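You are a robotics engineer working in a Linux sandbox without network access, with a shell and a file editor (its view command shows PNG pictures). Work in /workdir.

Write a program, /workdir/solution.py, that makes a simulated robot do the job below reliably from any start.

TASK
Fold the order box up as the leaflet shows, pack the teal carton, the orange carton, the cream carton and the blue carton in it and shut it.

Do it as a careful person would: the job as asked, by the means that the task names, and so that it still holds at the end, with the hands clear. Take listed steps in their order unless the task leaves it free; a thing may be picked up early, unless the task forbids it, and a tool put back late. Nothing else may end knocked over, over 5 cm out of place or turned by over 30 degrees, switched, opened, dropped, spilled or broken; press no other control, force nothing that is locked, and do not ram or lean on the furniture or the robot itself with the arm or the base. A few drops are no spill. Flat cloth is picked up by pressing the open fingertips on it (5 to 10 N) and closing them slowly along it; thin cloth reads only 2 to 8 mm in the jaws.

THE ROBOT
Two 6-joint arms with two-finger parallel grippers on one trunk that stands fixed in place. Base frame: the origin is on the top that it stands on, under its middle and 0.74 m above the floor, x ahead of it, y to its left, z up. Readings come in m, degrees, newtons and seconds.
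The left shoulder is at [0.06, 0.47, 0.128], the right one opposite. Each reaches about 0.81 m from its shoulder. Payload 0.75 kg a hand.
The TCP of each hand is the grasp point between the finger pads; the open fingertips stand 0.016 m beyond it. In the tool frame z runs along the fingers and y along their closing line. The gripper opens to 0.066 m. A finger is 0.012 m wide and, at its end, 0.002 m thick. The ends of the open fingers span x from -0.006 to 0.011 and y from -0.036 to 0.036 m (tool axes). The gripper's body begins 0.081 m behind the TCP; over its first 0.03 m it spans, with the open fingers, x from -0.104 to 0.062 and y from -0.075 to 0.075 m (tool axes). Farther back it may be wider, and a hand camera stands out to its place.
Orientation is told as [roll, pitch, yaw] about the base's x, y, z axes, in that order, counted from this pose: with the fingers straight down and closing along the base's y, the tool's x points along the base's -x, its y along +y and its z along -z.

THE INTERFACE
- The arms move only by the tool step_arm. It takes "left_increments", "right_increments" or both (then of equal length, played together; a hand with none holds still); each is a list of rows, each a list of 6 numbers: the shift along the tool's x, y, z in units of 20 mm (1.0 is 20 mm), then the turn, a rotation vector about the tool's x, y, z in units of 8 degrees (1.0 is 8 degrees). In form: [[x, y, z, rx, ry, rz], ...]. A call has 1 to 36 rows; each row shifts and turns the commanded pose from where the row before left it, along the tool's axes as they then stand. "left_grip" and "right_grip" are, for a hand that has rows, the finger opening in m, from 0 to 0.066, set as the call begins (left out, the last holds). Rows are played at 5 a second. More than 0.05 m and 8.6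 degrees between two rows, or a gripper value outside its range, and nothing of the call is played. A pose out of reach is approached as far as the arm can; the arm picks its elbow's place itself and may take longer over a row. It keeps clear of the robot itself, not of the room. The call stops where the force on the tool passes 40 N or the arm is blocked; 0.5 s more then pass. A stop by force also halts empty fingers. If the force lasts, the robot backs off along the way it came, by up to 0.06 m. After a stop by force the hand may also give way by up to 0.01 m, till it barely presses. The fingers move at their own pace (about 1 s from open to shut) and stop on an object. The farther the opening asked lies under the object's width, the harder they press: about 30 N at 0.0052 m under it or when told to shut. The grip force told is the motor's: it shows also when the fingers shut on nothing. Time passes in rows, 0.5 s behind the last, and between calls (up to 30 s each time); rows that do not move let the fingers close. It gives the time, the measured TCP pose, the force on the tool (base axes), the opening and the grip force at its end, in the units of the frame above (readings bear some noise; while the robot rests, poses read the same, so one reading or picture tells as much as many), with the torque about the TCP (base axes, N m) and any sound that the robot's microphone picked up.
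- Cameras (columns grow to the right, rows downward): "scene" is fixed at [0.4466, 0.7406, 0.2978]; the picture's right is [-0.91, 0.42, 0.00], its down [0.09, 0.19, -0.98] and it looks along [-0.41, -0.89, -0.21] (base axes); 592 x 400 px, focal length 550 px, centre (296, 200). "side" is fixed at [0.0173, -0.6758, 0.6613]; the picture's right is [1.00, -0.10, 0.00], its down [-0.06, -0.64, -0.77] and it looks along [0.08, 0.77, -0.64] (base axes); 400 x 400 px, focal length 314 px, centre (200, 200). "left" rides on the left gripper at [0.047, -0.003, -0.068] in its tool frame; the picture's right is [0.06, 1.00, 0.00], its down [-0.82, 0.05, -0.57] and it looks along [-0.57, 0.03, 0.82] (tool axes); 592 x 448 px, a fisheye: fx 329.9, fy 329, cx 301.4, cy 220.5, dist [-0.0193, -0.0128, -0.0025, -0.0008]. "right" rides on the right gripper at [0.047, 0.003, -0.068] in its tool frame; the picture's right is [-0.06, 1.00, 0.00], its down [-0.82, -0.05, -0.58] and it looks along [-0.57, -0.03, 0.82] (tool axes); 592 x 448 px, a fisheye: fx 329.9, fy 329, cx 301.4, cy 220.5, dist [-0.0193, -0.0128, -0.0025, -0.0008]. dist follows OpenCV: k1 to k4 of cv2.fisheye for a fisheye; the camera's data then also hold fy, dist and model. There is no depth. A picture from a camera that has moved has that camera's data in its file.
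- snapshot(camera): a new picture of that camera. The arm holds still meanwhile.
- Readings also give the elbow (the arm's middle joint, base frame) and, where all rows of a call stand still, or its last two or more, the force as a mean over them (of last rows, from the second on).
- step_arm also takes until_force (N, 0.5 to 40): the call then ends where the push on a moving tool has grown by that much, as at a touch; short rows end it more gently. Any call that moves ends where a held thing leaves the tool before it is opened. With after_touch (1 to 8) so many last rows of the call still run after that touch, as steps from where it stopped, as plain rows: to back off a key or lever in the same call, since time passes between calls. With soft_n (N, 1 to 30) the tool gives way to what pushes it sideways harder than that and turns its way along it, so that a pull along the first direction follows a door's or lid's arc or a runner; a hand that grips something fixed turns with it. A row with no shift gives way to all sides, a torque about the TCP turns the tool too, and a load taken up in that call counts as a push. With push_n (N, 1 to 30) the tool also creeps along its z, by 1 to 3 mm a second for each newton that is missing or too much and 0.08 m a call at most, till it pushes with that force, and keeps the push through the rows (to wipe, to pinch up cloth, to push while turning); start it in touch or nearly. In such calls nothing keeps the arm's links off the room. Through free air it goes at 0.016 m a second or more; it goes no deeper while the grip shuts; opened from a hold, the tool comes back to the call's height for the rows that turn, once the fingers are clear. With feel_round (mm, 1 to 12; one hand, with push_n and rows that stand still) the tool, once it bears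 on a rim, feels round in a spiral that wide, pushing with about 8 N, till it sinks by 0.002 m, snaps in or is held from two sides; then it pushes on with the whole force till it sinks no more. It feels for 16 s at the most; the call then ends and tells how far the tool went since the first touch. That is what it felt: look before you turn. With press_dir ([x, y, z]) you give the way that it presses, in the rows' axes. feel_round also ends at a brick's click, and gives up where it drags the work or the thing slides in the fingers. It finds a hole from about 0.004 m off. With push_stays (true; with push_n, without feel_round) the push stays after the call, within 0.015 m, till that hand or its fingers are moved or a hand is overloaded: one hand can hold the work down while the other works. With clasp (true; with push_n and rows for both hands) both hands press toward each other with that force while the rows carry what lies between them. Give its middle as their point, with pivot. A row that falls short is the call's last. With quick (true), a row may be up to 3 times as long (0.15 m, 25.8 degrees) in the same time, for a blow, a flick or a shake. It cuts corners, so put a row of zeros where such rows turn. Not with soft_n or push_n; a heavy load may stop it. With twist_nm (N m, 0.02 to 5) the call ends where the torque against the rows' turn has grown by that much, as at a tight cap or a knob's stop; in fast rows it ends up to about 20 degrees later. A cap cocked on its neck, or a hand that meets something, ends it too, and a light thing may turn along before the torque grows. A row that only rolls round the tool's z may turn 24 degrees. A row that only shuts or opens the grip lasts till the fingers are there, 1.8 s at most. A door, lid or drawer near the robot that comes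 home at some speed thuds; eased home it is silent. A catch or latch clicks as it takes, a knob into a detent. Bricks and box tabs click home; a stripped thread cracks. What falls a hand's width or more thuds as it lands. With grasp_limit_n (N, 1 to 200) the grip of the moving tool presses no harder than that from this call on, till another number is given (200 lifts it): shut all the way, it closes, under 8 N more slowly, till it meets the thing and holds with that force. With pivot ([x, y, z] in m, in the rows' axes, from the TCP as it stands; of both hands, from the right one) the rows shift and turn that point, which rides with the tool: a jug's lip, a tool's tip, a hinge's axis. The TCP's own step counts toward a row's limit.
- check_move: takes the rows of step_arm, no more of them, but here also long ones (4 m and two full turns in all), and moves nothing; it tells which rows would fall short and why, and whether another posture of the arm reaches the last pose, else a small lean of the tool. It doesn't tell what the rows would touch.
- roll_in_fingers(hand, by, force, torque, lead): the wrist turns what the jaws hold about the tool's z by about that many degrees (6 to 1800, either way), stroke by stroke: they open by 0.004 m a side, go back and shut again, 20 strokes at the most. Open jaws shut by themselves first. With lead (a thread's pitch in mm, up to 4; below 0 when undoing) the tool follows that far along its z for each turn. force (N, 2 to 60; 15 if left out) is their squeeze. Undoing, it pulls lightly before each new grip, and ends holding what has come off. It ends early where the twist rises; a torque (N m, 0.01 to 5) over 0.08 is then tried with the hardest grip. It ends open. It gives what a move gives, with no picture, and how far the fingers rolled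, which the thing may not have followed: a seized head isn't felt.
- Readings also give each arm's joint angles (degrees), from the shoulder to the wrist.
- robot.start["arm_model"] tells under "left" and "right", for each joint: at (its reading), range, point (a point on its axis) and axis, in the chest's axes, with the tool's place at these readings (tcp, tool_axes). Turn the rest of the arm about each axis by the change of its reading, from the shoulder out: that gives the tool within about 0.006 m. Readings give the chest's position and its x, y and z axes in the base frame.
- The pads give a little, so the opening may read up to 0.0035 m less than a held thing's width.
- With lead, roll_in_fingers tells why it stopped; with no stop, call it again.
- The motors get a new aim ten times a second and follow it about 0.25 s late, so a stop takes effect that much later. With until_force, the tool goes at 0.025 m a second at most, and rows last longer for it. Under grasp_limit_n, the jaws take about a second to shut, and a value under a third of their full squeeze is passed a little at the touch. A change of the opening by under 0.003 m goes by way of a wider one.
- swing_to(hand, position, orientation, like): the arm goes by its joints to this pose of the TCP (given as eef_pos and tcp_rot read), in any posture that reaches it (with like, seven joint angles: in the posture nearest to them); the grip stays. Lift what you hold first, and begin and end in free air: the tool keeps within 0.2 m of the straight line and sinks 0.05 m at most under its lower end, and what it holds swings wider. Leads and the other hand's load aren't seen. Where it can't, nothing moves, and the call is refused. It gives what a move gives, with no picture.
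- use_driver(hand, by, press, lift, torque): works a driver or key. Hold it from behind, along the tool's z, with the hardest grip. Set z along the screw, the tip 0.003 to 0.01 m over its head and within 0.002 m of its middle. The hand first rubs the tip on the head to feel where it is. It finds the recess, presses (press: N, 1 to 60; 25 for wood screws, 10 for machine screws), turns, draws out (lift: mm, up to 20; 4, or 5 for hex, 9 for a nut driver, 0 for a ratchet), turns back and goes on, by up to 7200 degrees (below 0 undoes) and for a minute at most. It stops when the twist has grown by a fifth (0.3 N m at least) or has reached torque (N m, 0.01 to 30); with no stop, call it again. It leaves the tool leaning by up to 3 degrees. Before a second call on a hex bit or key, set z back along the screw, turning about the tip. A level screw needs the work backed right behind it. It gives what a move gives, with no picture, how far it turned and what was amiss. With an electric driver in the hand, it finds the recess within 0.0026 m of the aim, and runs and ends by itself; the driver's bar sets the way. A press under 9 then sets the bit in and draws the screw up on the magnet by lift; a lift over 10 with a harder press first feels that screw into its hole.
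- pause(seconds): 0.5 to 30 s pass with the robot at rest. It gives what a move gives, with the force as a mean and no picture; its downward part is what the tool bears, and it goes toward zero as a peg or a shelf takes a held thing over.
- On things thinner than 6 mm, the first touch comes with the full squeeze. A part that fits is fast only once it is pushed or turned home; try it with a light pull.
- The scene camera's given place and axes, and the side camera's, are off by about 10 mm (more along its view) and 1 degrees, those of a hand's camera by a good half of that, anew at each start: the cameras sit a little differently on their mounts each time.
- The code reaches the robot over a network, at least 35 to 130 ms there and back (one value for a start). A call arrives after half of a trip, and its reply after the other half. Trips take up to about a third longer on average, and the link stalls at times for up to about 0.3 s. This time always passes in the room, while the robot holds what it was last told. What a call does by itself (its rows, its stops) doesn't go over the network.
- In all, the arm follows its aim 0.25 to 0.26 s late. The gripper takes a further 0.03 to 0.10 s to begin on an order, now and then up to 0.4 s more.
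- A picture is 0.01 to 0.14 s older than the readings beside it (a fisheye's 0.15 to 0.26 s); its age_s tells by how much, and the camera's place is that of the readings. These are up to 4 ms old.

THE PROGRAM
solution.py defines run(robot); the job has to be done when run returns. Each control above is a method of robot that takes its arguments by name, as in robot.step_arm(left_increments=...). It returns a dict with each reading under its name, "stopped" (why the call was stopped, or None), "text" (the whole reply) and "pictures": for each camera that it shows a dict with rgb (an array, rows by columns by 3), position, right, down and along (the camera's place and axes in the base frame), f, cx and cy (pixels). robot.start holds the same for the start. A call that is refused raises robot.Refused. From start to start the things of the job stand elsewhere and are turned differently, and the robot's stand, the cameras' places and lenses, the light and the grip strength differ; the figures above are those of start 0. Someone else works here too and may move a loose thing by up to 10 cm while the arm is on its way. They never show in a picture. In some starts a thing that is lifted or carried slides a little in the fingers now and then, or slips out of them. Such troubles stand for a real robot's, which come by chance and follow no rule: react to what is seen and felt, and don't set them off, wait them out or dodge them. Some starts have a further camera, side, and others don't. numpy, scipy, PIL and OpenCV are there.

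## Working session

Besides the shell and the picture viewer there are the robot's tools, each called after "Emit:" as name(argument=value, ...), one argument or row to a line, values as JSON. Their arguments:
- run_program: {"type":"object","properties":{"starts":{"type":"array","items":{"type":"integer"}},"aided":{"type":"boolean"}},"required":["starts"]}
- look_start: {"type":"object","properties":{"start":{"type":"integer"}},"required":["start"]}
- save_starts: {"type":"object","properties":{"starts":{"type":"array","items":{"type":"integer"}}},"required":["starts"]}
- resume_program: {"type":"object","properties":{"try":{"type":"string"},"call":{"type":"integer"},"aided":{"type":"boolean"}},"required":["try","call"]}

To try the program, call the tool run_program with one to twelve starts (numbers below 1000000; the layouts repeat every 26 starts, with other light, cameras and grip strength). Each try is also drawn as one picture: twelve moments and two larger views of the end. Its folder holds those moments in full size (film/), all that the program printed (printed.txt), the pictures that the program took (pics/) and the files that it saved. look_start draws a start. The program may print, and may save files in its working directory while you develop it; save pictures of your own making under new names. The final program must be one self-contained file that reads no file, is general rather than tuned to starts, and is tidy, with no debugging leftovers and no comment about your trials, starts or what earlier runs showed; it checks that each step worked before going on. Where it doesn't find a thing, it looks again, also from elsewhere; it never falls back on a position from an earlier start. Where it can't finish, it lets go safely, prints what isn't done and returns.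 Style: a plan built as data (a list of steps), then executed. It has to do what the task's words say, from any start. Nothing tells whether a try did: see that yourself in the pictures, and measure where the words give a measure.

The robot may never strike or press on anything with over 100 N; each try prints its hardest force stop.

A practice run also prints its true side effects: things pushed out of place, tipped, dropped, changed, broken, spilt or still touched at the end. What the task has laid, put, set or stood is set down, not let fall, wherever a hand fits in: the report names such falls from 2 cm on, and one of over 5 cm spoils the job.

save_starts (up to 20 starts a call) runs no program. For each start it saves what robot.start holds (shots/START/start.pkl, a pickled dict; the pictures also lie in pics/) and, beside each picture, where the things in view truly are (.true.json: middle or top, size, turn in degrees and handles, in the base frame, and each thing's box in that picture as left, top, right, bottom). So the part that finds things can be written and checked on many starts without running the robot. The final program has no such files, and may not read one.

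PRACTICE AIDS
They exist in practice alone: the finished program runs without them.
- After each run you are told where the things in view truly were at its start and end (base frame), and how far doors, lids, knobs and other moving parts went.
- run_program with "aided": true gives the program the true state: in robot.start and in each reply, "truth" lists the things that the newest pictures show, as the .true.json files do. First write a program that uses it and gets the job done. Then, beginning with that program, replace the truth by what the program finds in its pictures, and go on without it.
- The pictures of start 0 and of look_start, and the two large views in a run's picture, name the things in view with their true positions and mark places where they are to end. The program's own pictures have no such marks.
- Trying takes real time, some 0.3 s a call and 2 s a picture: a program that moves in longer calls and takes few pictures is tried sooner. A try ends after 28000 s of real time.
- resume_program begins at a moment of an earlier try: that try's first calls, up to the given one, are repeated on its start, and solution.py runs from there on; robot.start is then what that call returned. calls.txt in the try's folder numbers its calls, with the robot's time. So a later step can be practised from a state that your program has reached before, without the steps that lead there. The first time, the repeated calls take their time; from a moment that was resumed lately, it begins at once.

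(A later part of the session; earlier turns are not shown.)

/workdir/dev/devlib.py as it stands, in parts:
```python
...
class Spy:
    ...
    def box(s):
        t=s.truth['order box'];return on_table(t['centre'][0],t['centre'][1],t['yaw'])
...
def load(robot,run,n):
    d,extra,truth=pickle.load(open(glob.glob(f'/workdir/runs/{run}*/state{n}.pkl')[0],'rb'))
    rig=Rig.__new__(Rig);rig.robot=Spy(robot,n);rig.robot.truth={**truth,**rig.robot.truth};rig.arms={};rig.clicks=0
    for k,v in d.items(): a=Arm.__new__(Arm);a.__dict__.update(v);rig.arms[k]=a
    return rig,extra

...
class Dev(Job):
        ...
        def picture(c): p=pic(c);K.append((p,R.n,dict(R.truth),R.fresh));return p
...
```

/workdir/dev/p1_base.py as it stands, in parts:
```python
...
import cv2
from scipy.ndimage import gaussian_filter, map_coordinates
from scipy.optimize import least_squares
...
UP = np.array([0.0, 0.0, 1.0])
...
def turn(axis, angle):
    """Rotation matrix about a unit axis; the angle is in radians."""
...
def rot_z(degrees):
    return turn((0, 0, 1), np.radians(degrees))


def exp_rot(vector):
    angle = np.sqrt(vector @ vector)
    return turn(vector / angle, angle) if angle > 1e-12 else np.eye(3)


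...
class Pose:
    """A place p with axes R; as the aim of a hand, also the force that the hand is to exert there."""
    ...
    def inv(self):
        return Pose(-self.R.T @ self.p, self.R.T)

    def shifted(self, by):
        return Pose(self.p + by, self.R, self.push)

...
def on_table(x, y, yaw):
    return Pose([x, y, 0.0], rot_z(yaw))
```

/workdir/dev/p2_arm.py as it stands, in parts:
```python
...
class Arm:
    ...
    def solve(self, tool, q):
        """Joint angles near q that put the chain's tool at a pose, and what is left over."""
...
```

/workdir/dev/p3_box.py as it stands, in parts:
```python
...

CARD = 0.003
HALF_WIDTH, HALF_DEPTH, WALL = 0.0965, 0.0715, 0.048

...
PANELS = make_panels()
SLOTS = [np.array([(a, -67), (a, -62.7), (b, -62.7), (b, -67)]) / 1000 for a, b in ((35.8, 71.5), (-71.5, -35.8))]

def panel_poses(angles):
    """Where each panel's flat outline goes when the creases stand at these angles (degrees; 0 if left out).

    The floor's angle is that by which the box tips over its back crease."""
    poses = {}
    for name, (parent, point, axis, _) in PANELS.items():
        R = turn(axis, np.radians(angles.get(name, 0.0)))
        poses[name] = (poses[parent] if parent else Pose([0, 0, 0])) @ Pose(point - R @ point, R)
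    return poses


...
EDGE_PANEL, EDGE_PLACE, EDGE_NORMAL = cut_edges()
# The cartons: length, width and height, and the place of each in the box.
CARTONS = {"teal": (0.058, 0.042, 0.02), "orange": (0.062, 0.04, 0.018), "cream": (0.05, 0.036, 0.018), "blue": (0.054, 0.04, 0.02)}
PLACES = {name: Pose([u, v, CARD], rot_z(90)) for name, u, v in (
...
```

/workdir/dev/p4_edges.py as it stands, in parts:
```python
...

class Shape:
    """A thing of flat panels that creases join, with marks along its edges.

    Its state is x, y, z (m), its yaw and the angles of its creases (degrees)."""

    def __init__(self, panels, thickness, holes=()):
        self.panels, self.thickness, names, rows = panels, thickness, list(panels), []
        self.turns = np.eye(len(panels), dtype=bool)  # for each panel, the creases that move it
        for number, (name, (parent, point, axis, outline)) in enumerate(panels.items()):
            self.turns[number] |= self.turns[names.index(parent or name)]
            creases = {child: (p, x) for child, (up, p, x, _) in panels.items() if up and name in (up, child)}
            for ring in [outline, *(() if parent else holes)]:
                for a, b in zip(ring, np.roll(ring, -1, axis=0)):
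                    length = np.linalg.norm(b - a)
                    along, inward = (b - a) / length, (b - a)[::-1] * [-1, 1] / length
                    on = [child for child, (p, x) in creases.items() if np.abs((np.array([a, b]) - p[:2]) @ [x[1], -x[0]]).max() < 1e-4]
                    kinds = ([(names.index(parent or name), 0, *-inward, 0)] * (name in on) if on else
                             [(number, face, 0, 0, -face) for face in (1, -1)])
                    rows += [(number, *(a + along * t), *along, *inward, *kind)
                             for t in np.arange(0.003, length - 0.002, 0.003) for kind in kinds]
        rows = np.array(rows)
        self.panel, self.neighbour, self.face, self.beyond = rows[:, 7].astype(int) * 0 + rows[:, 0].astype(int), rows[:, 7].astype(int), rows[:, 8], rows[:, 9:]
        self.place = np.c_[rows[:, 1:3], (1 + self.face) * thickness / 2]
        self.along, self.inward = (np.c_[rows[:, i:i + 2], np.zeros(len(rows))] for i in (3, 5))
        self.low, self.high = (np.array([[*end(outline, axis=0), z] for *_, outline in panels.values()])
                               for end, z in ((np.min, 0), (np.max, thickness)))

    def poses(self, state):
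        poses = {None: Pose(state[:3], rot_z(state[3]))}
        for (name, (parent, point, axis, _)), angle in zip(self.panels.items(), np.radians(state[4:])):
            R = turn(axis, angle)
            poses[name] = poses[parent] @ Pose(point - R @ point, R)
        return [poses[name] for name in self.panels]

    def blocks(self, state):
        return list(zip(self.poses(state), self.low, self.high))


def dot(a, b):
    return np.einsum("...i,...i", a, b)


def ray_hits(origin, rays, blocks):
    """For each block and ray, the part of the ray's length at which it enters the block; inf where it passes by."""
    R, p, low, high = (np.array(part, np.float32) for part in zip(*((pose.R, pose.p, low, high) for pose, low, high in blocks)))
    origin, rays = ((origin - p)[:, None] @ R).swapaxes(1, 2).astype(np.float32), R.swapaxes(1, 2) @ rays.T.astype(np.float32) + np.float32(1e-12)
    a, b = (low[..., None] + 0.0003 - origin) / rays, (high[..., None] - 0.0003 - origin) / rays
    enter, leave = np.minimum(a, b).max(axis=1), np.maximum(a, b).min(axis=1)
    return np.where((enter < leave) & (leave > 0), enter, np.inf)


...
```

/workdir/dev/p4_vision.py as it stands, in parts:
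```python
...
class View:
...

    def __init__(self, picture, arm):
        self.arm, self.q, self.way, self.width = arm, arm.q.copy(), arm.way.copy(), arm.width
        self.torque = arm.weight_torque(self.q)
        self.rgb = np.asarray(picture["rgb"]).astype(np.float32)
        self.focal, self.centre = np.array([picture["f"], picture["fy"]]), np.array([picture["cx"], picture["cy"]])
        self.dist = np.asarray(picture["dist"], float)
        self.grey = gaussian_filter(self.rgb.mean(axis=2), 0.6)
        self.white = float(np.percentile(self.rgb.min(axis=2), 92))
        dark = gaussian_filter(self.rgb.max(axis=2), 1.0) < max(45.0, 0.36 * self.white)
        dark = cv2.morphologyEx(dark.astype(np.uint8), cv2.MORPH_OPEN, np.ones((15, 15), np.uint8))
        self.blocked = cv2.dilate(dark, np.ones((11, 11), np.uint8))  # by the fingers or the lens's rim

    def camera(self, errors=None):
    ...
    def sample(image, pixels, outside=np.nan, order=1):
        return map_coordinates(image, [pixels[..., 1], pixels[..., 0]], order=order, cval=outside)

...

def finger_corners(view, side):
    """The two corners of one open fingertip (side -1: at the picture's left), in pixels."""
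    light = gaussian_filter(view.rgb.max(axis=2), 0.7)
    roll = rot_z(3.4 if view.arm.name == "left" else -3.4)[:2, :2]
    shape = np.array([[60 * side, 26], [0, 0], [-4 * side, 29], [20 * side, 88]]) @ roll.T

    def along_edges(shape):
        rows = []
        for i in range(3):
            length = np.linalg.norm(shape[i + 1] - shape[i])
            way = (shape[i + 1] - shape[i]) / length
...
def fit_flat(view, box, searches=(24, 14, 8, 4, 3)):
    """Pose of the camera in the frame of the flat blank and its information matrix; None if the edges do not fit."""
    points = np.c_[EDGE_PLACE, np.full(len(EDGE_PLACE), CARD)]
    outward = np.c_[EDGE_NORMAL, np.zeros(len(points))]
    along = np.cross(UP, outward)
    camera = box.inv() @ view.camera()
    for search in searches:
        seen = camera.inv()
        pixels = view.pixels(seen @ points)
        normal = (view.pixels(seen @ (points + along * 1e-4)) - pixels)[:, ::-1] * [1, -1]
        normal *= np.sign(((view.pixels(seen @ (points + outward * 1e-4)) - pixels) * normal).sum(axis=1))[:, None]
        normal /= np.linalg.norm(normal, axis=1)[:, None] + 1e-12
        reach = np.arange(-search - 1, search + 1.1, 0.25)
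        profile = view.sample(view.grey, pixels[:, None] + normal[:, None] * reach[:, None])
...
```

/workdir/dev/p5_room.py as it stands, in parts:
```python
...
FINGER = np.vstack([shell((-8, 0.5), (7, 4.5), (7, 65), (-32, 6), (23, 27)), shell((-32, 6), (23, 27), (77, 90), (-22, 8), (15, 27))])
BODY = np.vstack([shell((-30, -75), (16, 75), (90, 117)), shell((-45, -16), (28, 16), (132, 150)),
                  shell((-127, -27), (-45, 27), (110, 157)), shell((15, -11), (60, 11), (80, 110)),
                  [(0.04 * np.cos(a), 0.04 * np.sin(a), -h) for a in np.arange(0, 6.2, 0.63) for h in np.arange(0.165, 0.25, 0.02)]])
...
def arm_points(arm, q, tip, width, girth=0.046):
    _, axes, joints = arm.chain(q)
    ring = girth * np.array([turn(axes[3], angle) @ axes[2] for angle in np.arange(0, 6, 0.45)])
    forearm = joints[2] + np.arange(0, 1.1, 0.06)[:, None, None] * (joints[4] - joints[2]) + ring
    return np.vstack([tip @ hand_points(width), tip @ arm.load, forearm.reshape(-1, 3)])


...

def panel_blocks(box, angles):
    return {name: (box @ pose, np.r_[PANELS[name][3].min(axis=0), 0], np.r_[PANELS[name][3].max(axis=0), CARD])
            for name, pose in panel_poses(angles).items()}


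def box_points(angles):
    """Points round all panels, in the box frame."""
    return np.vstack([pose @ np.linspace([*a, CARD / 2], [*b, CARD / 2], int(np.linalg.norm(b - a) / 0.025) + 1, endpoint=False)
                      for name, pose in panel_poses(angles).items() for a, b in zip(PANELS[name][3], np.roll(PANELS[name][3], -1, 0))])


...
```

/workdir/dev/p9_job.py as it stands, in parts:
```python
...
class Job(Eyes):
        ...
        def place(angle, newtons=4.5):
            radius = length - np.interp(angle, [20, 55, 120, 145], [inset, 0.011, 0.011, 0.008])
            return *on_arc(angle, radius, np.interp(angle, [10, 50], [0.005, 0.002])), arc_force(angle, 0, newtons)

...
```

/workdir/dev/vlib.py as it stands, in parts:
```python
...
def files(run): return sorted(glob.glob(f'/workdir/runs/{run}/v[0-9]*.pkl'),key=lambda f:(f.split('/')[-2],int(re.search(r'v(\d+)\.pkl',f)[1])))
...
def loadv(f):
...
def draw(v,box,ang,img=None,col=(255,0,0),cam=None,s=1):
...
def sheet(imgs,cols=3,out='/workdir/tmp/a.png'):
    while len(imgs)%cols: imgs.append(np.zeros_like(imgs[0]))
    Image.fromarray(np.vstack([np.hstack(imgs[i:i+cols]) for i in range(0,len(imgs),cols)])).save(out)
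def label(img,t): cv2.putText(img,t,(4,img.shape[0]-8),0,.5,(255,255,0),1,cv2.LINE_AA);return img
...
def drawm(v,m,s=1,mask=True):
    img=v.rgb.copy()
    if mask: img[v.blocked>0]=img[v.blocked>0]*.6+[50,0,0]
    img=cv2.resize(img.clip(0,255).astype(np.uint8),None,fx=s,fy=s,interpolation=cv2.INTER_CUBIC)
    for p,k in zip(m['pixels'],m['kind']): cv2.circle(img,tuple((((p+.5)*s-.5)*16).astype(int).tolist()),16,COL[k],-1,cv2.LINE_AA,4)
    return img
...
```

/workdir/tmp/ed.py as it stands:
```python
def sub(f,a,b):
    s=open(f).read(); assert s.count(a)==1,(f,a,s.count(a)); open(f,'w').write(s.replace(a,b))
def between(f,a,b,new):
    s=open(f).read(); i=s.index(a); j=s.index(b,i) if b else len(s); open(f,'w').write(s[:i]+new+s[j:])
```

View /workdir/tmp/a.png

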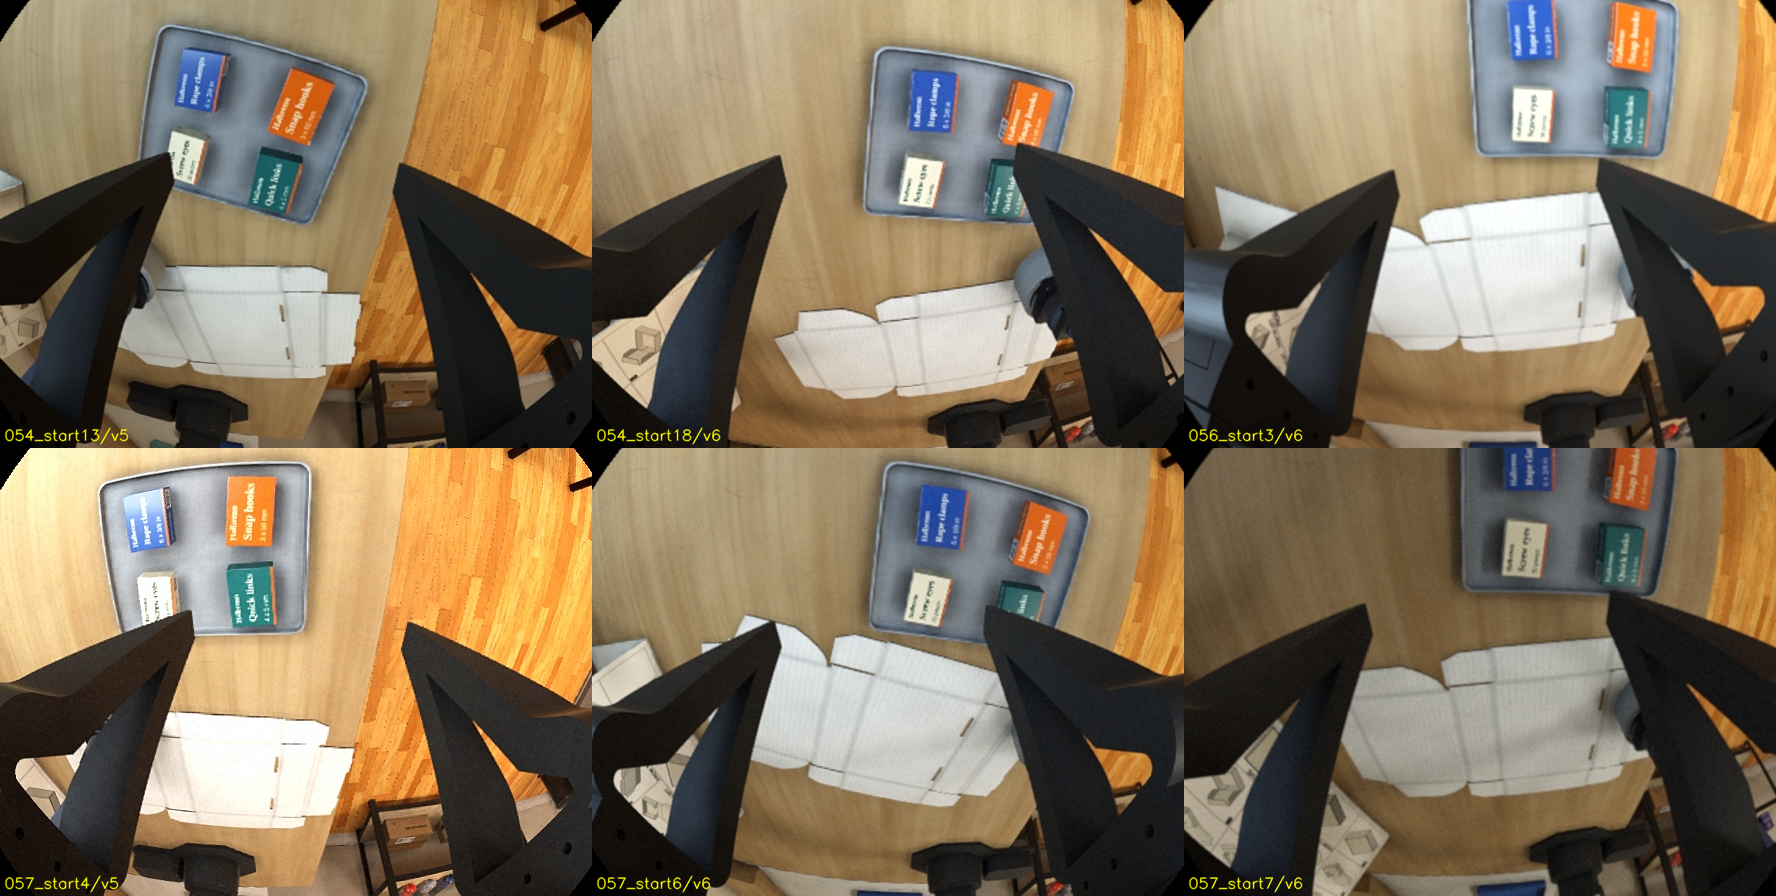

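```bash
cd /workdir; mkdir -p old/c13; cp dev/p*_*.py dev/devlib.py dev/vlib.py old/c13/; rm dev/p4_edges.py
cat > dev/p4b_edges.py <<'E'


# ---------------------------------------------------------------- fitting things to their edges

REACH = 36  # pixels that are searched on either side of a mark
ACROSS = np.arange(-REACH, REACH + 1, dtype=np.float32)
NUDGE = np.r_[0.0012, 0.0012, 0.0013, np.radians([0.3] * 3)]  # how far a camera may be from where it is reckoned to be

# The kinds of marks: what a step down and a step up in whiteness count there, and what it costs if there is neither.
CUT, OUTLINE, OUTLINE_ON_CARD, CUT_OUTLINE, CUT_ON_CARD, FAINT = range(6)
WORTH = np.float32([[1, 0, 0.37], [1, 0.25, 0.38], [0.7, 0.4, 0.19], [0.2, 0.65, 0.17], [0, 0.75, 0.22], [0.5, 0.55, 0.17]])

Match = collections.namedtuple("Match", "score share amount offset normal")


def dot(a, b):
    return np.einsum("...i,...i", a, b)


def ray_hits(origin, rays, blocks):
    """For each block and ray, the part of the ray's length at which it enters the block; inf where it passes by."""
    R, p, low, high = (np.float32(part) for part in zip(*((pose.R, pose.p, low, high) for pose, low, high in blocks)))
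    origin, rays = R.swapaxes(1, 2) @ np.float32(origin - p)[..., None], R.swapaxes(1, 2) @ np.float32(rays.T) + 1e-12
    a, b = (low[..., None] + 0.0003 - origin) / rays, (high[..., None] - 0.0003 - origin) / rays
    enter, leave = np.minimum(a, b).max(axis=1), np.maximum(a, b).min(axis=1)
    return np.where((enter < leave) & (leave > 0), enter, np.inf)


def peaks(steps, soft):
    """Near 1 where a step is clear and the steepest of its neighbours."""
    steps = np.maximum(steps, 0)
    return steps ** 2 / (maximum_filter1d(steps, 7, axis=1) ** 2 + soft ** 2)


def marks_in(view, camera, shape, state, others):
    """The marks that a view should show: pixel, way across the edge, kind, length, and pixels gone across for each change of the
    state and each nudge of the camera."""
    poses, seen = shape.poses(state), camera.inv()
    R, p = np.array([pose.R for pose in poses]), np.array([pose.p for pose in poses])
    points = dot(R[shape.panel], shape.place[:, None]) + p[shape.panel]
    use = (view.sample(view.hidden, view.pixels(seen @ points), outside=1, order=0) == 0) & (points[:, 2] > -0.004)
    panel, neighbour, face, points = shape.panel[use], shape.neighbour[use], shape.face[use], points[use]
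    along, inward, beyond = (dot(R[each], way[use, None]) for each, way in
                             ((panel, shape.along), (panel, shape.inward), (neighbour, shape.beyond)))
    rays, normals = points - camera.p, R[panel, :, 2]
    across = np.cross(along, rays)
    across /= -np.copysign(np.linalg.norm(across, axis=1) + 1e-12, dot(across, inward))[:, None]
    outline, turned = dot(across, beyond) < 0, -np.sign(dot(normals, rays))
    points += across * ((face == 0) & outline)[:, None] * 0.55 * shape.thickness
    pixels = view.pixels(seen @ points)
    way, tangent = ((view.pixels(seen @ (points + 1e-4 * each)) - pixels) * 1e4 for each in (across, along))
    scale = np.linalg.norm(way, axis=1)[:, None]
    hits = ray_hits(camera.p, rays, shape.blocks(poses) + others)
    hits[panel, np.arange(len(panel))] = hits[neighbour, np.arange(len(panel))] = np.inf
    backed, rim = np.isfinite(hits.min(axis=0)), np.abs(dot(across, beyond)) * shape.thickness * scale[:, 0]
    kind = np.select([(face == 0) & ~outline, face == -turned, ~outline & (rim > 1.5), turned * normals[:, 2] < -0.25],
                     [np.where(dot(inward, beyond) > -0.85, FAINT, -1), np.where(outline & (rim > 2.5), CUT_OUTLINE + backed, -1),
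                      CUT, FAINT], OUTLINE + backed)
    across *= scale
    hinges = np.array([np.r_[pose.R @ axis, np.cross(pose @ point, pose.R @ axis)]
                       for pose, (_, point, axis, _) in zip(poses, shape.panels.values())])
    slopes = np.c_[across, np.radians(np.cross(points - state[:3], across)[:, 2]),
                   np.radians(np.c_[np.cross(points, across), across] @ hinges.T) * shape.turns[panel],
                   -across, -np.cross(points - view.pivot, across)]
    shown = (kind >= 0) & (hits.min(axis=0) > 0.995)
    return pixels[shown], (way / scale)[shown], kind[shown], np.linalg.norm(tangent[shown], axis=1) * SPACING, slopes[shown]


class Fit:
    """The search for the state of a shape that best explains the edges in some views, near an expected state.

    Offsets from that state are counted in spreads, and are followed by those of the cameras."""

    def __init__(self, shape, views, state, spread, others):
        self.shape, self.views, self.others, self.size = shape, views, others, len(state)
        self.cameras = [view.camera().shifted(-view.pivot) for view in views]
        self.mean, self.spread = np.r_[state, np.zeros(6 * len(views))], np.r_[spread, np.tile(NUDGE, len(views))]
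        self.random = np.random.default_rng(0)

    def state(self, match):
        return (self.mean + match.offset * self.spread)[:self.size]

    def doubt(self, match, weights):
        """The spread that is left in a weighted sum of the state."""
        weights = np.pad(weights, (0, len(self.mean) - len(weights))) * self.spread
        return np.sqrt(weights @ np.linalg.solve(match.normal, weights))

    def read(self, offset):
        """For all marks: their slopes, their weights, the evidence for an edge on a line across each, and their costs."""
        values, rows = self.mean + offset * self.spread, []
        for i, (view, camera) in enumerate(zip(self.views, self.cameras)):
            own = self.size + 6 * i + np.arange(6)
            nudge = Pose(view.pivot + values[own[:3]], exp_rot(values[own[3:]]))
            pixels, ways, kinds, lengths, part = marks_in(view, nudge @ camera, self.shape, values[:self.size], self.others)
            slopes = np.zeros((len(kinds), len(values)))
            slopes[:, np.r_[:self.size, own]] = part
            steps, worth, weights = view.steps(pixels, ways), WORTH[kinds], np.minimum(lengths, 10) / 9
            if self.shape.tint is None:
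                steps = 2 * steps[..., 2] - steps[..., 0]
                evidence, costs = worth[:, :1] * peaks(steps, 0.16) + worth[:, 1:2] * peaks(-steps, 0.16), worth[:, 2]
            else:
                evidence, costs = peaks(np.abs(steps).max(axis=2), 0.1), 0.37
            rows.append((slopes * self.spread, weights[:, None], evidence * weights[:, None], costs * weights))
        return [np.concatenate(part, dtype=np.float32) for part in zip(*rows)]

    def climb(self, offset, count, blurs):
        """Lets a swarm of states round an offset settle on the edges, seen ever more sharply; returns the best."""
        slopes, weights, evidence, costs = self.read(offset)
        marks, shape = np.arange(len(slopes)), (count, len(offset))
        typical = np.sqrt((slopes ** 2).sum(axis=0) / ((slopes != 0).sum(axis=0) + 1e-9))
        swarm = self.random.standard_normal(shape) * (self.random.random(shape) < 0.5) * 12 / np.maximum(typical, 9)
        swarm[0] = 0

        def landing():
            return marks, np.clip(np.rint(swarm @ slopes.T), -REACH, REACH).astype(int) + REACH

        for blur in blurs:
            bell = np.exp(-0.5 * ((ACROSS[:, None] - ACROSS) / blur) ** 2)
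            mass = evidence @ bell + 1e-6
            pull = mass / (mass + 0.4 * blur ** 0.5 * weights) * weights / blur ** 2 * (np.abs(ACROSS) < REACH)
            aim = pull * (evidence @ (bell * ACROSS[:, None])) / mass
            for _ in range(2):
                at, spring = landing(), 4 / (3 + (offset + swarm) ** 2)
                normal = (slopes.T * pull[at][:, None]) @ slopes + spring[:, None] * np.eye(len(offset))
                swarm = np.linalg.solve(normal, (aim[at] @ slopes - spring * offset)[..., None])[..., 0]
        support = np.maximum(evidence, 0.8 * maximum_filter1d(evidence, 3, axis=1))[landing()].sum(axis=1)
        scores = support - costs.sum() - 2 * np.log1p((offset + swarm) ** 2 / 3).sum(axis=1)
        best = scores.argmax()
        return Match(scores[best], support[best] / (costs.sum() + 1e-6), costs.sum(), offset + swarm[best], normal[best])

    def settle(self, offset=0.0, count=16):
        return self.climb(self.climb(offset + 0 * self.mean, count, (9, 5, 3, 1.7)).offset, 1, (3, 1.5))

    def search(self, best, draw, rounds):
        """Tries to better a match, from the best or the expected state with some values drawn anew (the others are nan)."""
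        for i in range(rounds):
            drawn = (np.pad(draw(self.random), (0, len(self.mean) - self.size), constant_values=np.nan) - self.mean) / self.spread
            match = self.settle(np.where(np.isnan(drawn), best.offset if i % 3 else 0, drawn), 4)
            best = match if match.score > best.score else best
        return self.climb(self.climb(best.offset, 16, (5, 3, 1.5)).offset, 1, (1.5, 1.2))


def find_thing(shape, views, others, expected=None):
    """Pose of a carton or the tray: the best fit of its edges at the places that have its colour. None if there is none."""
    size = np.ptp([shape.low[0], shape.high[0]], axis=0)[:2].mean()
    xs, ys = np.arange(-0.2, 0.55, size / 12), np.arange(-0.45, 0.45, size / 12)
    grid = np.stack([*np.meshgrid(xs, ys), np.full((len(ys), len(xs)), shape.thickness + CARD)], -1)
    like, seen = np.zeros((2, len(ys), len(xs)))
    for view in views:
        tint, free = view.tint_at(grid)
        like, seen = like + free * np.exp(-0.5 * (((tint - shape.tint[:2]) / shape.tint[2]) ** 2).sum(axis=2)), seen + free
    near, far = (gaussian_filter(like, blur) / (gaussian_filter(seen, blur) + 0.1) for blur in (2.5, 9))
    spots = np.where((near - far == maximum_filter(near - far, 9)) & (near > 0.3), near - far, 0)
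    starts = [(*grid.reshape(-1, 3)[i, :2], yaw) for i in np.argsort(-spots, axis=None)[:8] if spots.flat[i] > 0.04
              for yaw in range(0, 180, 20)]
    best = (0.0, None)
    for x, y, yaw in starts + ([(*expected.p[:2], expected.yaw)] if expected else []):
        fit = Fit(shape, views, [x, y, CARD, yaw, 0], [size / 5, size / 5, 0.001, 10, 0.1], others)
        match = fit.settle()
        match = fit.climb(match.offset, 1, (1.5, 1.2))
        x, y, z, yaw, _ = fit.state(match)
        colour = map_coordinates(near, np.array([[y - ys[0]], [x - xs[0]]]) * 12 / size, order=1)[0]
        if DEBUG is not None: DEBUG.append((match.score, match.share, match.amount, colour, x, y, yaw))
        if match.share > 1.5 and colour > 0.3 and match.score * colour > best[0]:
            best = (match.score * colour, Pose([x, y, z], rot_z(yaw)))
    return best[1]
DEBUG=None
E
cat > tmp/p.py <<'E'
import sys;sys.path.insert(0,'tmp')
from ed import *
sub('dev/p1_base.py','from scipy.ndimage import gaussian_filter, map_coordinates','from scipy.ndimage import gaussian_filter, map_coordinates, maximum_filter, maximum_filter1d')
s=open('dev/p3_box.py').read()
s=s[:s.index('def panel_poses')]+'''class Shape:
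    """A thing of flat panels that creases join, with marks along its edges; its tint is red and blue against green, and a tolerance.

    Its state is x, y, z (m), its yaw and the angles of its creases (degrees). A mark lies on a cut edge, at the upper face (1) or
    the lower (-1), or on a crease (0); inward leads from it into its panel, beyond along the cut or into the neighbouring panel."""

    def __init__(self, panels, thickness, holes=(), tint=None):
        self.panels, self.thickness, self.tint = panels, thickness, tint
        self.turns = np.eye(len(panels), dtype=bool)  # for each panel, the creases that move it
        names, rows = list(panels), []
        for number, (name, (parent, _, _, outline)) in enumerate(panels.items()):
            upper = names.index(parent or name)
            self.turns[number] |= self.turns[upper]
            creases = {child: (p[:2], [x[1], -x[0]]) for child, (up, p, x, _) in panels.items() if up and name in (up, child)}
            for ring in [outline, *(() if parent else holes)]:
                for a, b in zip(ring, np.roll(ring, -1, axis=0)):
                    length = np.linalg.norm(b - a)
                    along = np.r_[b - a, 0] / length
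                    inward = np.cross(UP, along)
                    on = [child for child, (p, normal) in creases.items() if np.abs(([a, b] - p) @ normal).max() < 1e-4]
                    faces = [(upper, 0, -inward)] * (name in on) if on else [(number, 1, -UP), (number, -1, UP)]
                    rows += [(number, other, face, np.r_[a, (1 + face) * thickness / 2] + along * t, along, inward, beyond)
                             for t in np.arange(SPACING, length - 0.002, SPACING) for other, face, beyond in faces]
        self.panel, self.neighbour, self.face, self.place, self.along, self.inward, self.beyond = map(np.array, zip(*rows))
        self.low, self.high = ([np.r_[end(outline, axis=0), z] for *_, outline in panels.values()]
                               for end, z in ((np.min, 0), (np.max, thickness)))

    def poses(self, state):
        """Where each panel's flat outline goes."""
        poses = {None: Pose(state[:3], rot_z(state[3]))}
        for (name, (parent, point, axis, _)), angle in zip(self.panels.items(), np.radians(state[4:])):
            R = turn(axis, angle)
            poses[name] = poses[parent] @ Pose(point - R @ point, R)
        return [poses[name] for name in self.panels]

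    def blocks(self, poses):
        return list(zip(poses, self.low, self.high))


def block_shape(size, tint):
    outline = np.array([(-1, -1), (1, -1), (1, 1), (-1, 1)]) * size[:2] / 2
    return Shape({"block": (None, np.zeros(3), np.eye(3)[0], outline)}, size[2], tint=tint)


def box_state(box, angles):
    """Creases that are left out lie flat. The floor's angle is that by which the box tips over its back crease."""
    return np.r_[box.p, box.yaw, [angles.get(name, 0.0) for name in PANELS]]


def panel_poses(angles):
    return dict(zip(PANELS, BOX.poses(box_state(Pose([0, 0, 0]), angles))))


BOX = Shape(PANELS, CARD, SLOTS)

# The cartons: length, width and height, and the place of each in the box.
'''+s[s.index('CARTONS = '):s.index('TRAY = ')]+'''TINTS = {"teal": (-0.8, 0.02, 0.35), "orange": (0.8, -1.1, 0.55), "cream": (0.02, -0.13, 0.09), "blue": (-0.38, 0.55, 0.25)}
SHAPES = {name: block_shape(size, TINTS[name]) for name, size in CARTONS.items()}
TRAY = block_shape((0.17, 0.2, 0.009), (-0.05, 0.1, 0.13))
'''
s=s.replace('CARD = 0.003\n','CARD, SPACING = 0.003, 0.003  # the card\'s thickness; the distance between marks on an edge\n')
open('dev/p3_box.py','w').write(s)
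f='dev/p5_room.py'
between(f,'def panel_blocks','def box_points','''def panel_blocks(box, angles):
    return dict(zip(PANELS, BOX.blocks(BOX.poses(box_state(box, angles)))))


''')
f='dev/p4_vision.py'
sub(f,'def __init__(self, picture, arm):\n        self.arm, self.q, self.way, self.width = arm, arm.q.copy(), arm.way.copy(), arm.width','def __init__(self, picture, arm, other):\n        self.arm, self.q, self.way, self.width, self.pivot = arm, arm.q.copy(), arm.way.copy(), arm.width, arm.tip.p')
sub(f,'''        self.blocked = cv2.dilate(dark, np.ones((11, 11), np.uint8))  # by the fingers or the lens's rim
''','''        self.dark, self.hidden = cv2.dilate(dark, np.ones((11, 11), np.uint8)), self.hidden_by(other)
        self.light = np.where(self.hidden[..., None], np.nan, np.log(cv2.GaussianBlur(self.rgb, None, 0.7) + 12))

    def hidden_by(self, other):
        """Where the fingers, what they hold, the other arm and the lens's rim are in the picture."""
        mask, seen = np.ones(self.grey.shape, np.uint8), self.camera().inv()
        cv2.circle(mask, self.centre.astype(int).tolist(), 335, 0, -1)
        for arm in (self.arm, other):
            points = arm_points(arm, arm.q, arm.tip, arm.width)
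            *fingers, body, load, forearm = np.split(points, np.cumsum([len(FINGER), len(FINGER), len(BODY), len(arm.load)]))
            ends = [arm.tip @ [[x, side * (arm.width / 2 + y), 0] for x in (-0.005, 0.005) for y in (0, 0.002)] for side in (1, -1)]
            for part in [*map(np.vstack, zip(fingers, ends)), load] + [body, forearm] * (arm is other):
                part = seen @ part
                part = part[part[:, 2] > 0.3 * np.linalg.norm(part, axis=1)]
                if len(part):
                    cv2.fillConvexPoly(mask, cv2.convexHull(self.pixels(part).astype(np.int32)), 1)
        return cv2.dilate(mask, np.ones((7, 7), np.uint8))
''')
s=open(f).read().replace('.blocked','.dark');open(f,'w').write(s)
sub(f,'''

def finger_corners''','''
    def tint_at(self, grid):
        """Red and blue against green at the places of a grid in the base frame, and where they can be seen."""
        light = cv2.remap(self.light, self.pixels(self.camera().inv() @ grid).astype(np.float32), None, cv2.INTER_LINEAR,
                          borderValue=[np.nan] * 3)
        return np.nan_to_num(light[..., ::2] - light[..., 1:2]), np.isfinite(light[..., 0])

    def steps(self, pixels, ways):
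        """By how much the light falls along lines through pixels, in each colour."""
        places = pixels[:, None] + ways[:, None] * np.arange(-REACH - 1, REACH + 2)[:, None]
        if not len(places):
            return np.zeros((0, len(ACROSS), 3))
        light = cv2.remap(self.light, places.astype(np.float32), None, cv2.INTER_LINEAR, borderValue=[np.nan] * 3)
        return np.nan_to_num(light[:, :-2] - light[:, 2:])


def finger_corners''')
sub(f,'''    points = np.c_[EDGE_PLACE, np.full(len(EDGE_PLACE), CARD)]
    outward = np.c_[EDGE_NORMAL, np.zeros(len(points))]
    along = np.cross(UP, outward)
''','''    points, outward, along = (part[BOX.face == 1] for part in (BOX.place, -BOX.inward, BOX.along))
''')
E
python3 tmp/p.py; grep -n "TRAY\|panel_poses\|EDGE_" dev/p*_*.py dev/devlib.py dev/fake.py | cut -c1-170; cat tmp/ed.py; python3 - <<'E'
import pickle,glob
for n in (0,2,4,6,13,18,24):
    import json
    for f in glob.glob(f'/workdir/shots/{n}/pics/*.true.json'):
        t=json.load(open(f));t=t if isinstance(t,list) else t.get('things',t)
        l=[x for x in t if 'leaflet' in x['name']]
        if l: print(n,l[0]);break
E
```

```text
dev/p3_box.py:95:def panel_poses(angles):
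dev/p3_box.py:107:TRAY = block_shape((0.17, 0.2, 0.009), (-0.05, 0.1, 0.13))
dev/p5_room.py:60:                      for name, pose in panel_poses(angles).items() for a, b in zip(PANELS[name][3], np.roll(PANELS[name][3], -1, 0))])
dev/p6_ways.py:39:    return panel_poses(angles)[name] @ Pose([*place, CARD / 2], np.c_[np.cross(y, z), y, z])
dev/p6_ways.py:96:    return (panel_poses(angles)[name] @ [*farthest, 0])[2]
dev/p6_ways.py:205:    return panel_poses({"floor": angle})["floor"]
dev/p6_ways.py:242:    panel = panel_poses(angles)[name]
dev/p6_ways.py:249:    x, _, z = frame.inv() @ (panel_poses({"back": back, "lid": lid})["lid"] @ [0, 0.237, -0.002])
dev/p8_eyes.py:69:        tray = (self.find_tray(views), -TRAY * [0.5, 0.5, 0], TRAY * [0.5, 0.5, 2])
def sub(f,a,b):
    s=open(f).read(); assert s.count(a)==1,(f,a,s.count(a)); open(f,'w').write(s.replace(a,b))
def between(f,a,b,new):
    s=open(f).read(); i=s.index(a); j=s.index(b,i) if b else len(s); open(f,'w').write(s[:i]+new+s[j:])
18 {'name': 'order box leaflet', 'centre': [0.606, 0.111, 0.133], 'size': [0.42, 0.193, 0.265], 'yaw': -107.0, 'tilt': 0, 'foot_top_z': [0.0, 0.265], 'box': [169, 25, 312, 183]}
```

```bash
cd /workdir; cat > tmp/l1.py <<'E'
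import sys;sys.path.insert(0,'dev')
from vlib import *
import json
for n in range(26):
    T={}
    for f in glob.glob(f'shots/{n}/pics/*.true.json'):
        t=json.load(open(f));t=t if isinstance(t,list) else t.get('things',t)
        T.update({x['name']:x for x in t})
    for r in glob.glob(f'runs/05[4-7]_start{n}'):
        for f in files(r[5:])[:16]:
            t=pickle.load(open(f,'rb'))['truth']
            if 'leaflet' in t: T['order box leaflet']=t['leaflet']
    l=T.get('order box leaflet');b=T['order box']
    B=on_table(*b['centre'][:2],b['yaw']);way=np.sign(B.R[0,1]);far=((B@box_points({}))[:,0]*way).max()*way
    if l:
        L=on_table(*l['centre'][:2],l['yaw']);foot=L@[[s*.21,-l['size'][1]/2,0] for s in(-1,1)]
        print(n,b['yaw'],l['yaw'],'in box',np.round(B.inv()@L.p*1e3),l['size'],'foot',np.round(foot[:,:2]*1e3).tolist(),'far %.0f'%(far*1e3))
E
python3 tmp/l1.py
```

```text
7 -90.0 -80.0 in box [-100.  453.    0.] [0.42, 0.193, 0.265] foot [[456.0, 332.0], [529.0, -82.0]] far 427
9 -89.0 -87.0 in box [ -5. 428.   0.] [0.42, 0.193, 0.265] foot [[457.0, 246.0], [479.0, -174.0]] far 430
15 -104.0 -82.0 in box [-167.  361.    0.] [0.42, 0.193, 0.265] foot [[455.0, 327.0], [514.0, -89.0]] far 491
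18 -87.0 -107.0 in box [ 66. 497.   0.] [0.42, 0.193, 0.265] foot [[575.0, 340.0], [452.0, -62.0]] far 402
22 -119.0 -77.0 in box [-272.  283.    0.] [0.42, 0.193, 0.265] foot [[423.0, 309.0], [517.0, -100.0]] far 477
```

```bash
cd /workdir; cat > tmp/l2.py <<'E'
import sys;sys.path.insert(0,'dev')
from vlib import *
o=[]
for r in('057_start0','057_start1','057_start4','057_start2','057_start7','056_start18'):
    F=[f for f in files(r)[:20] if not pickle.load(open(f,'rb'))['step']]
    for f in F[-2:]:
        d=loadv(f);o.append(label(np.asarray(d['pic']['rgb']).astype(np.uint8).copy(),d['f']))
    print(r,[k for k in d['truth'] if 'leaf' in k])
sheet([cv2.resize(x,None,fx=.75,fy=.75,interpolation=cv2.INTER_AREA) for x in o],4)
E
python3 tmp/l2.py; python3 - <<'E'
import json,glob
for n in (0,1,4):
    print(n,[(x['name'],x['centre'],x['size'],x['yaw']) for f in glob.glob(f'/workdir/shots/{n}/pics/*.true.json') for x in (lambda t:t if isinstance(t,list) else t.get('things',t))(json.load(open(f))) if 'leaf' in x['name']])
E
grep -rh -i leaflet runs/05*/*.txt | head -5 | cut -c1-300
```

```text
057_start0 []
057_start1 []
057_start4 []
057_start2 []
057_start7 ['leaflet']
056_start18 ['leaflet']
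0 []
1 []
4 []
```

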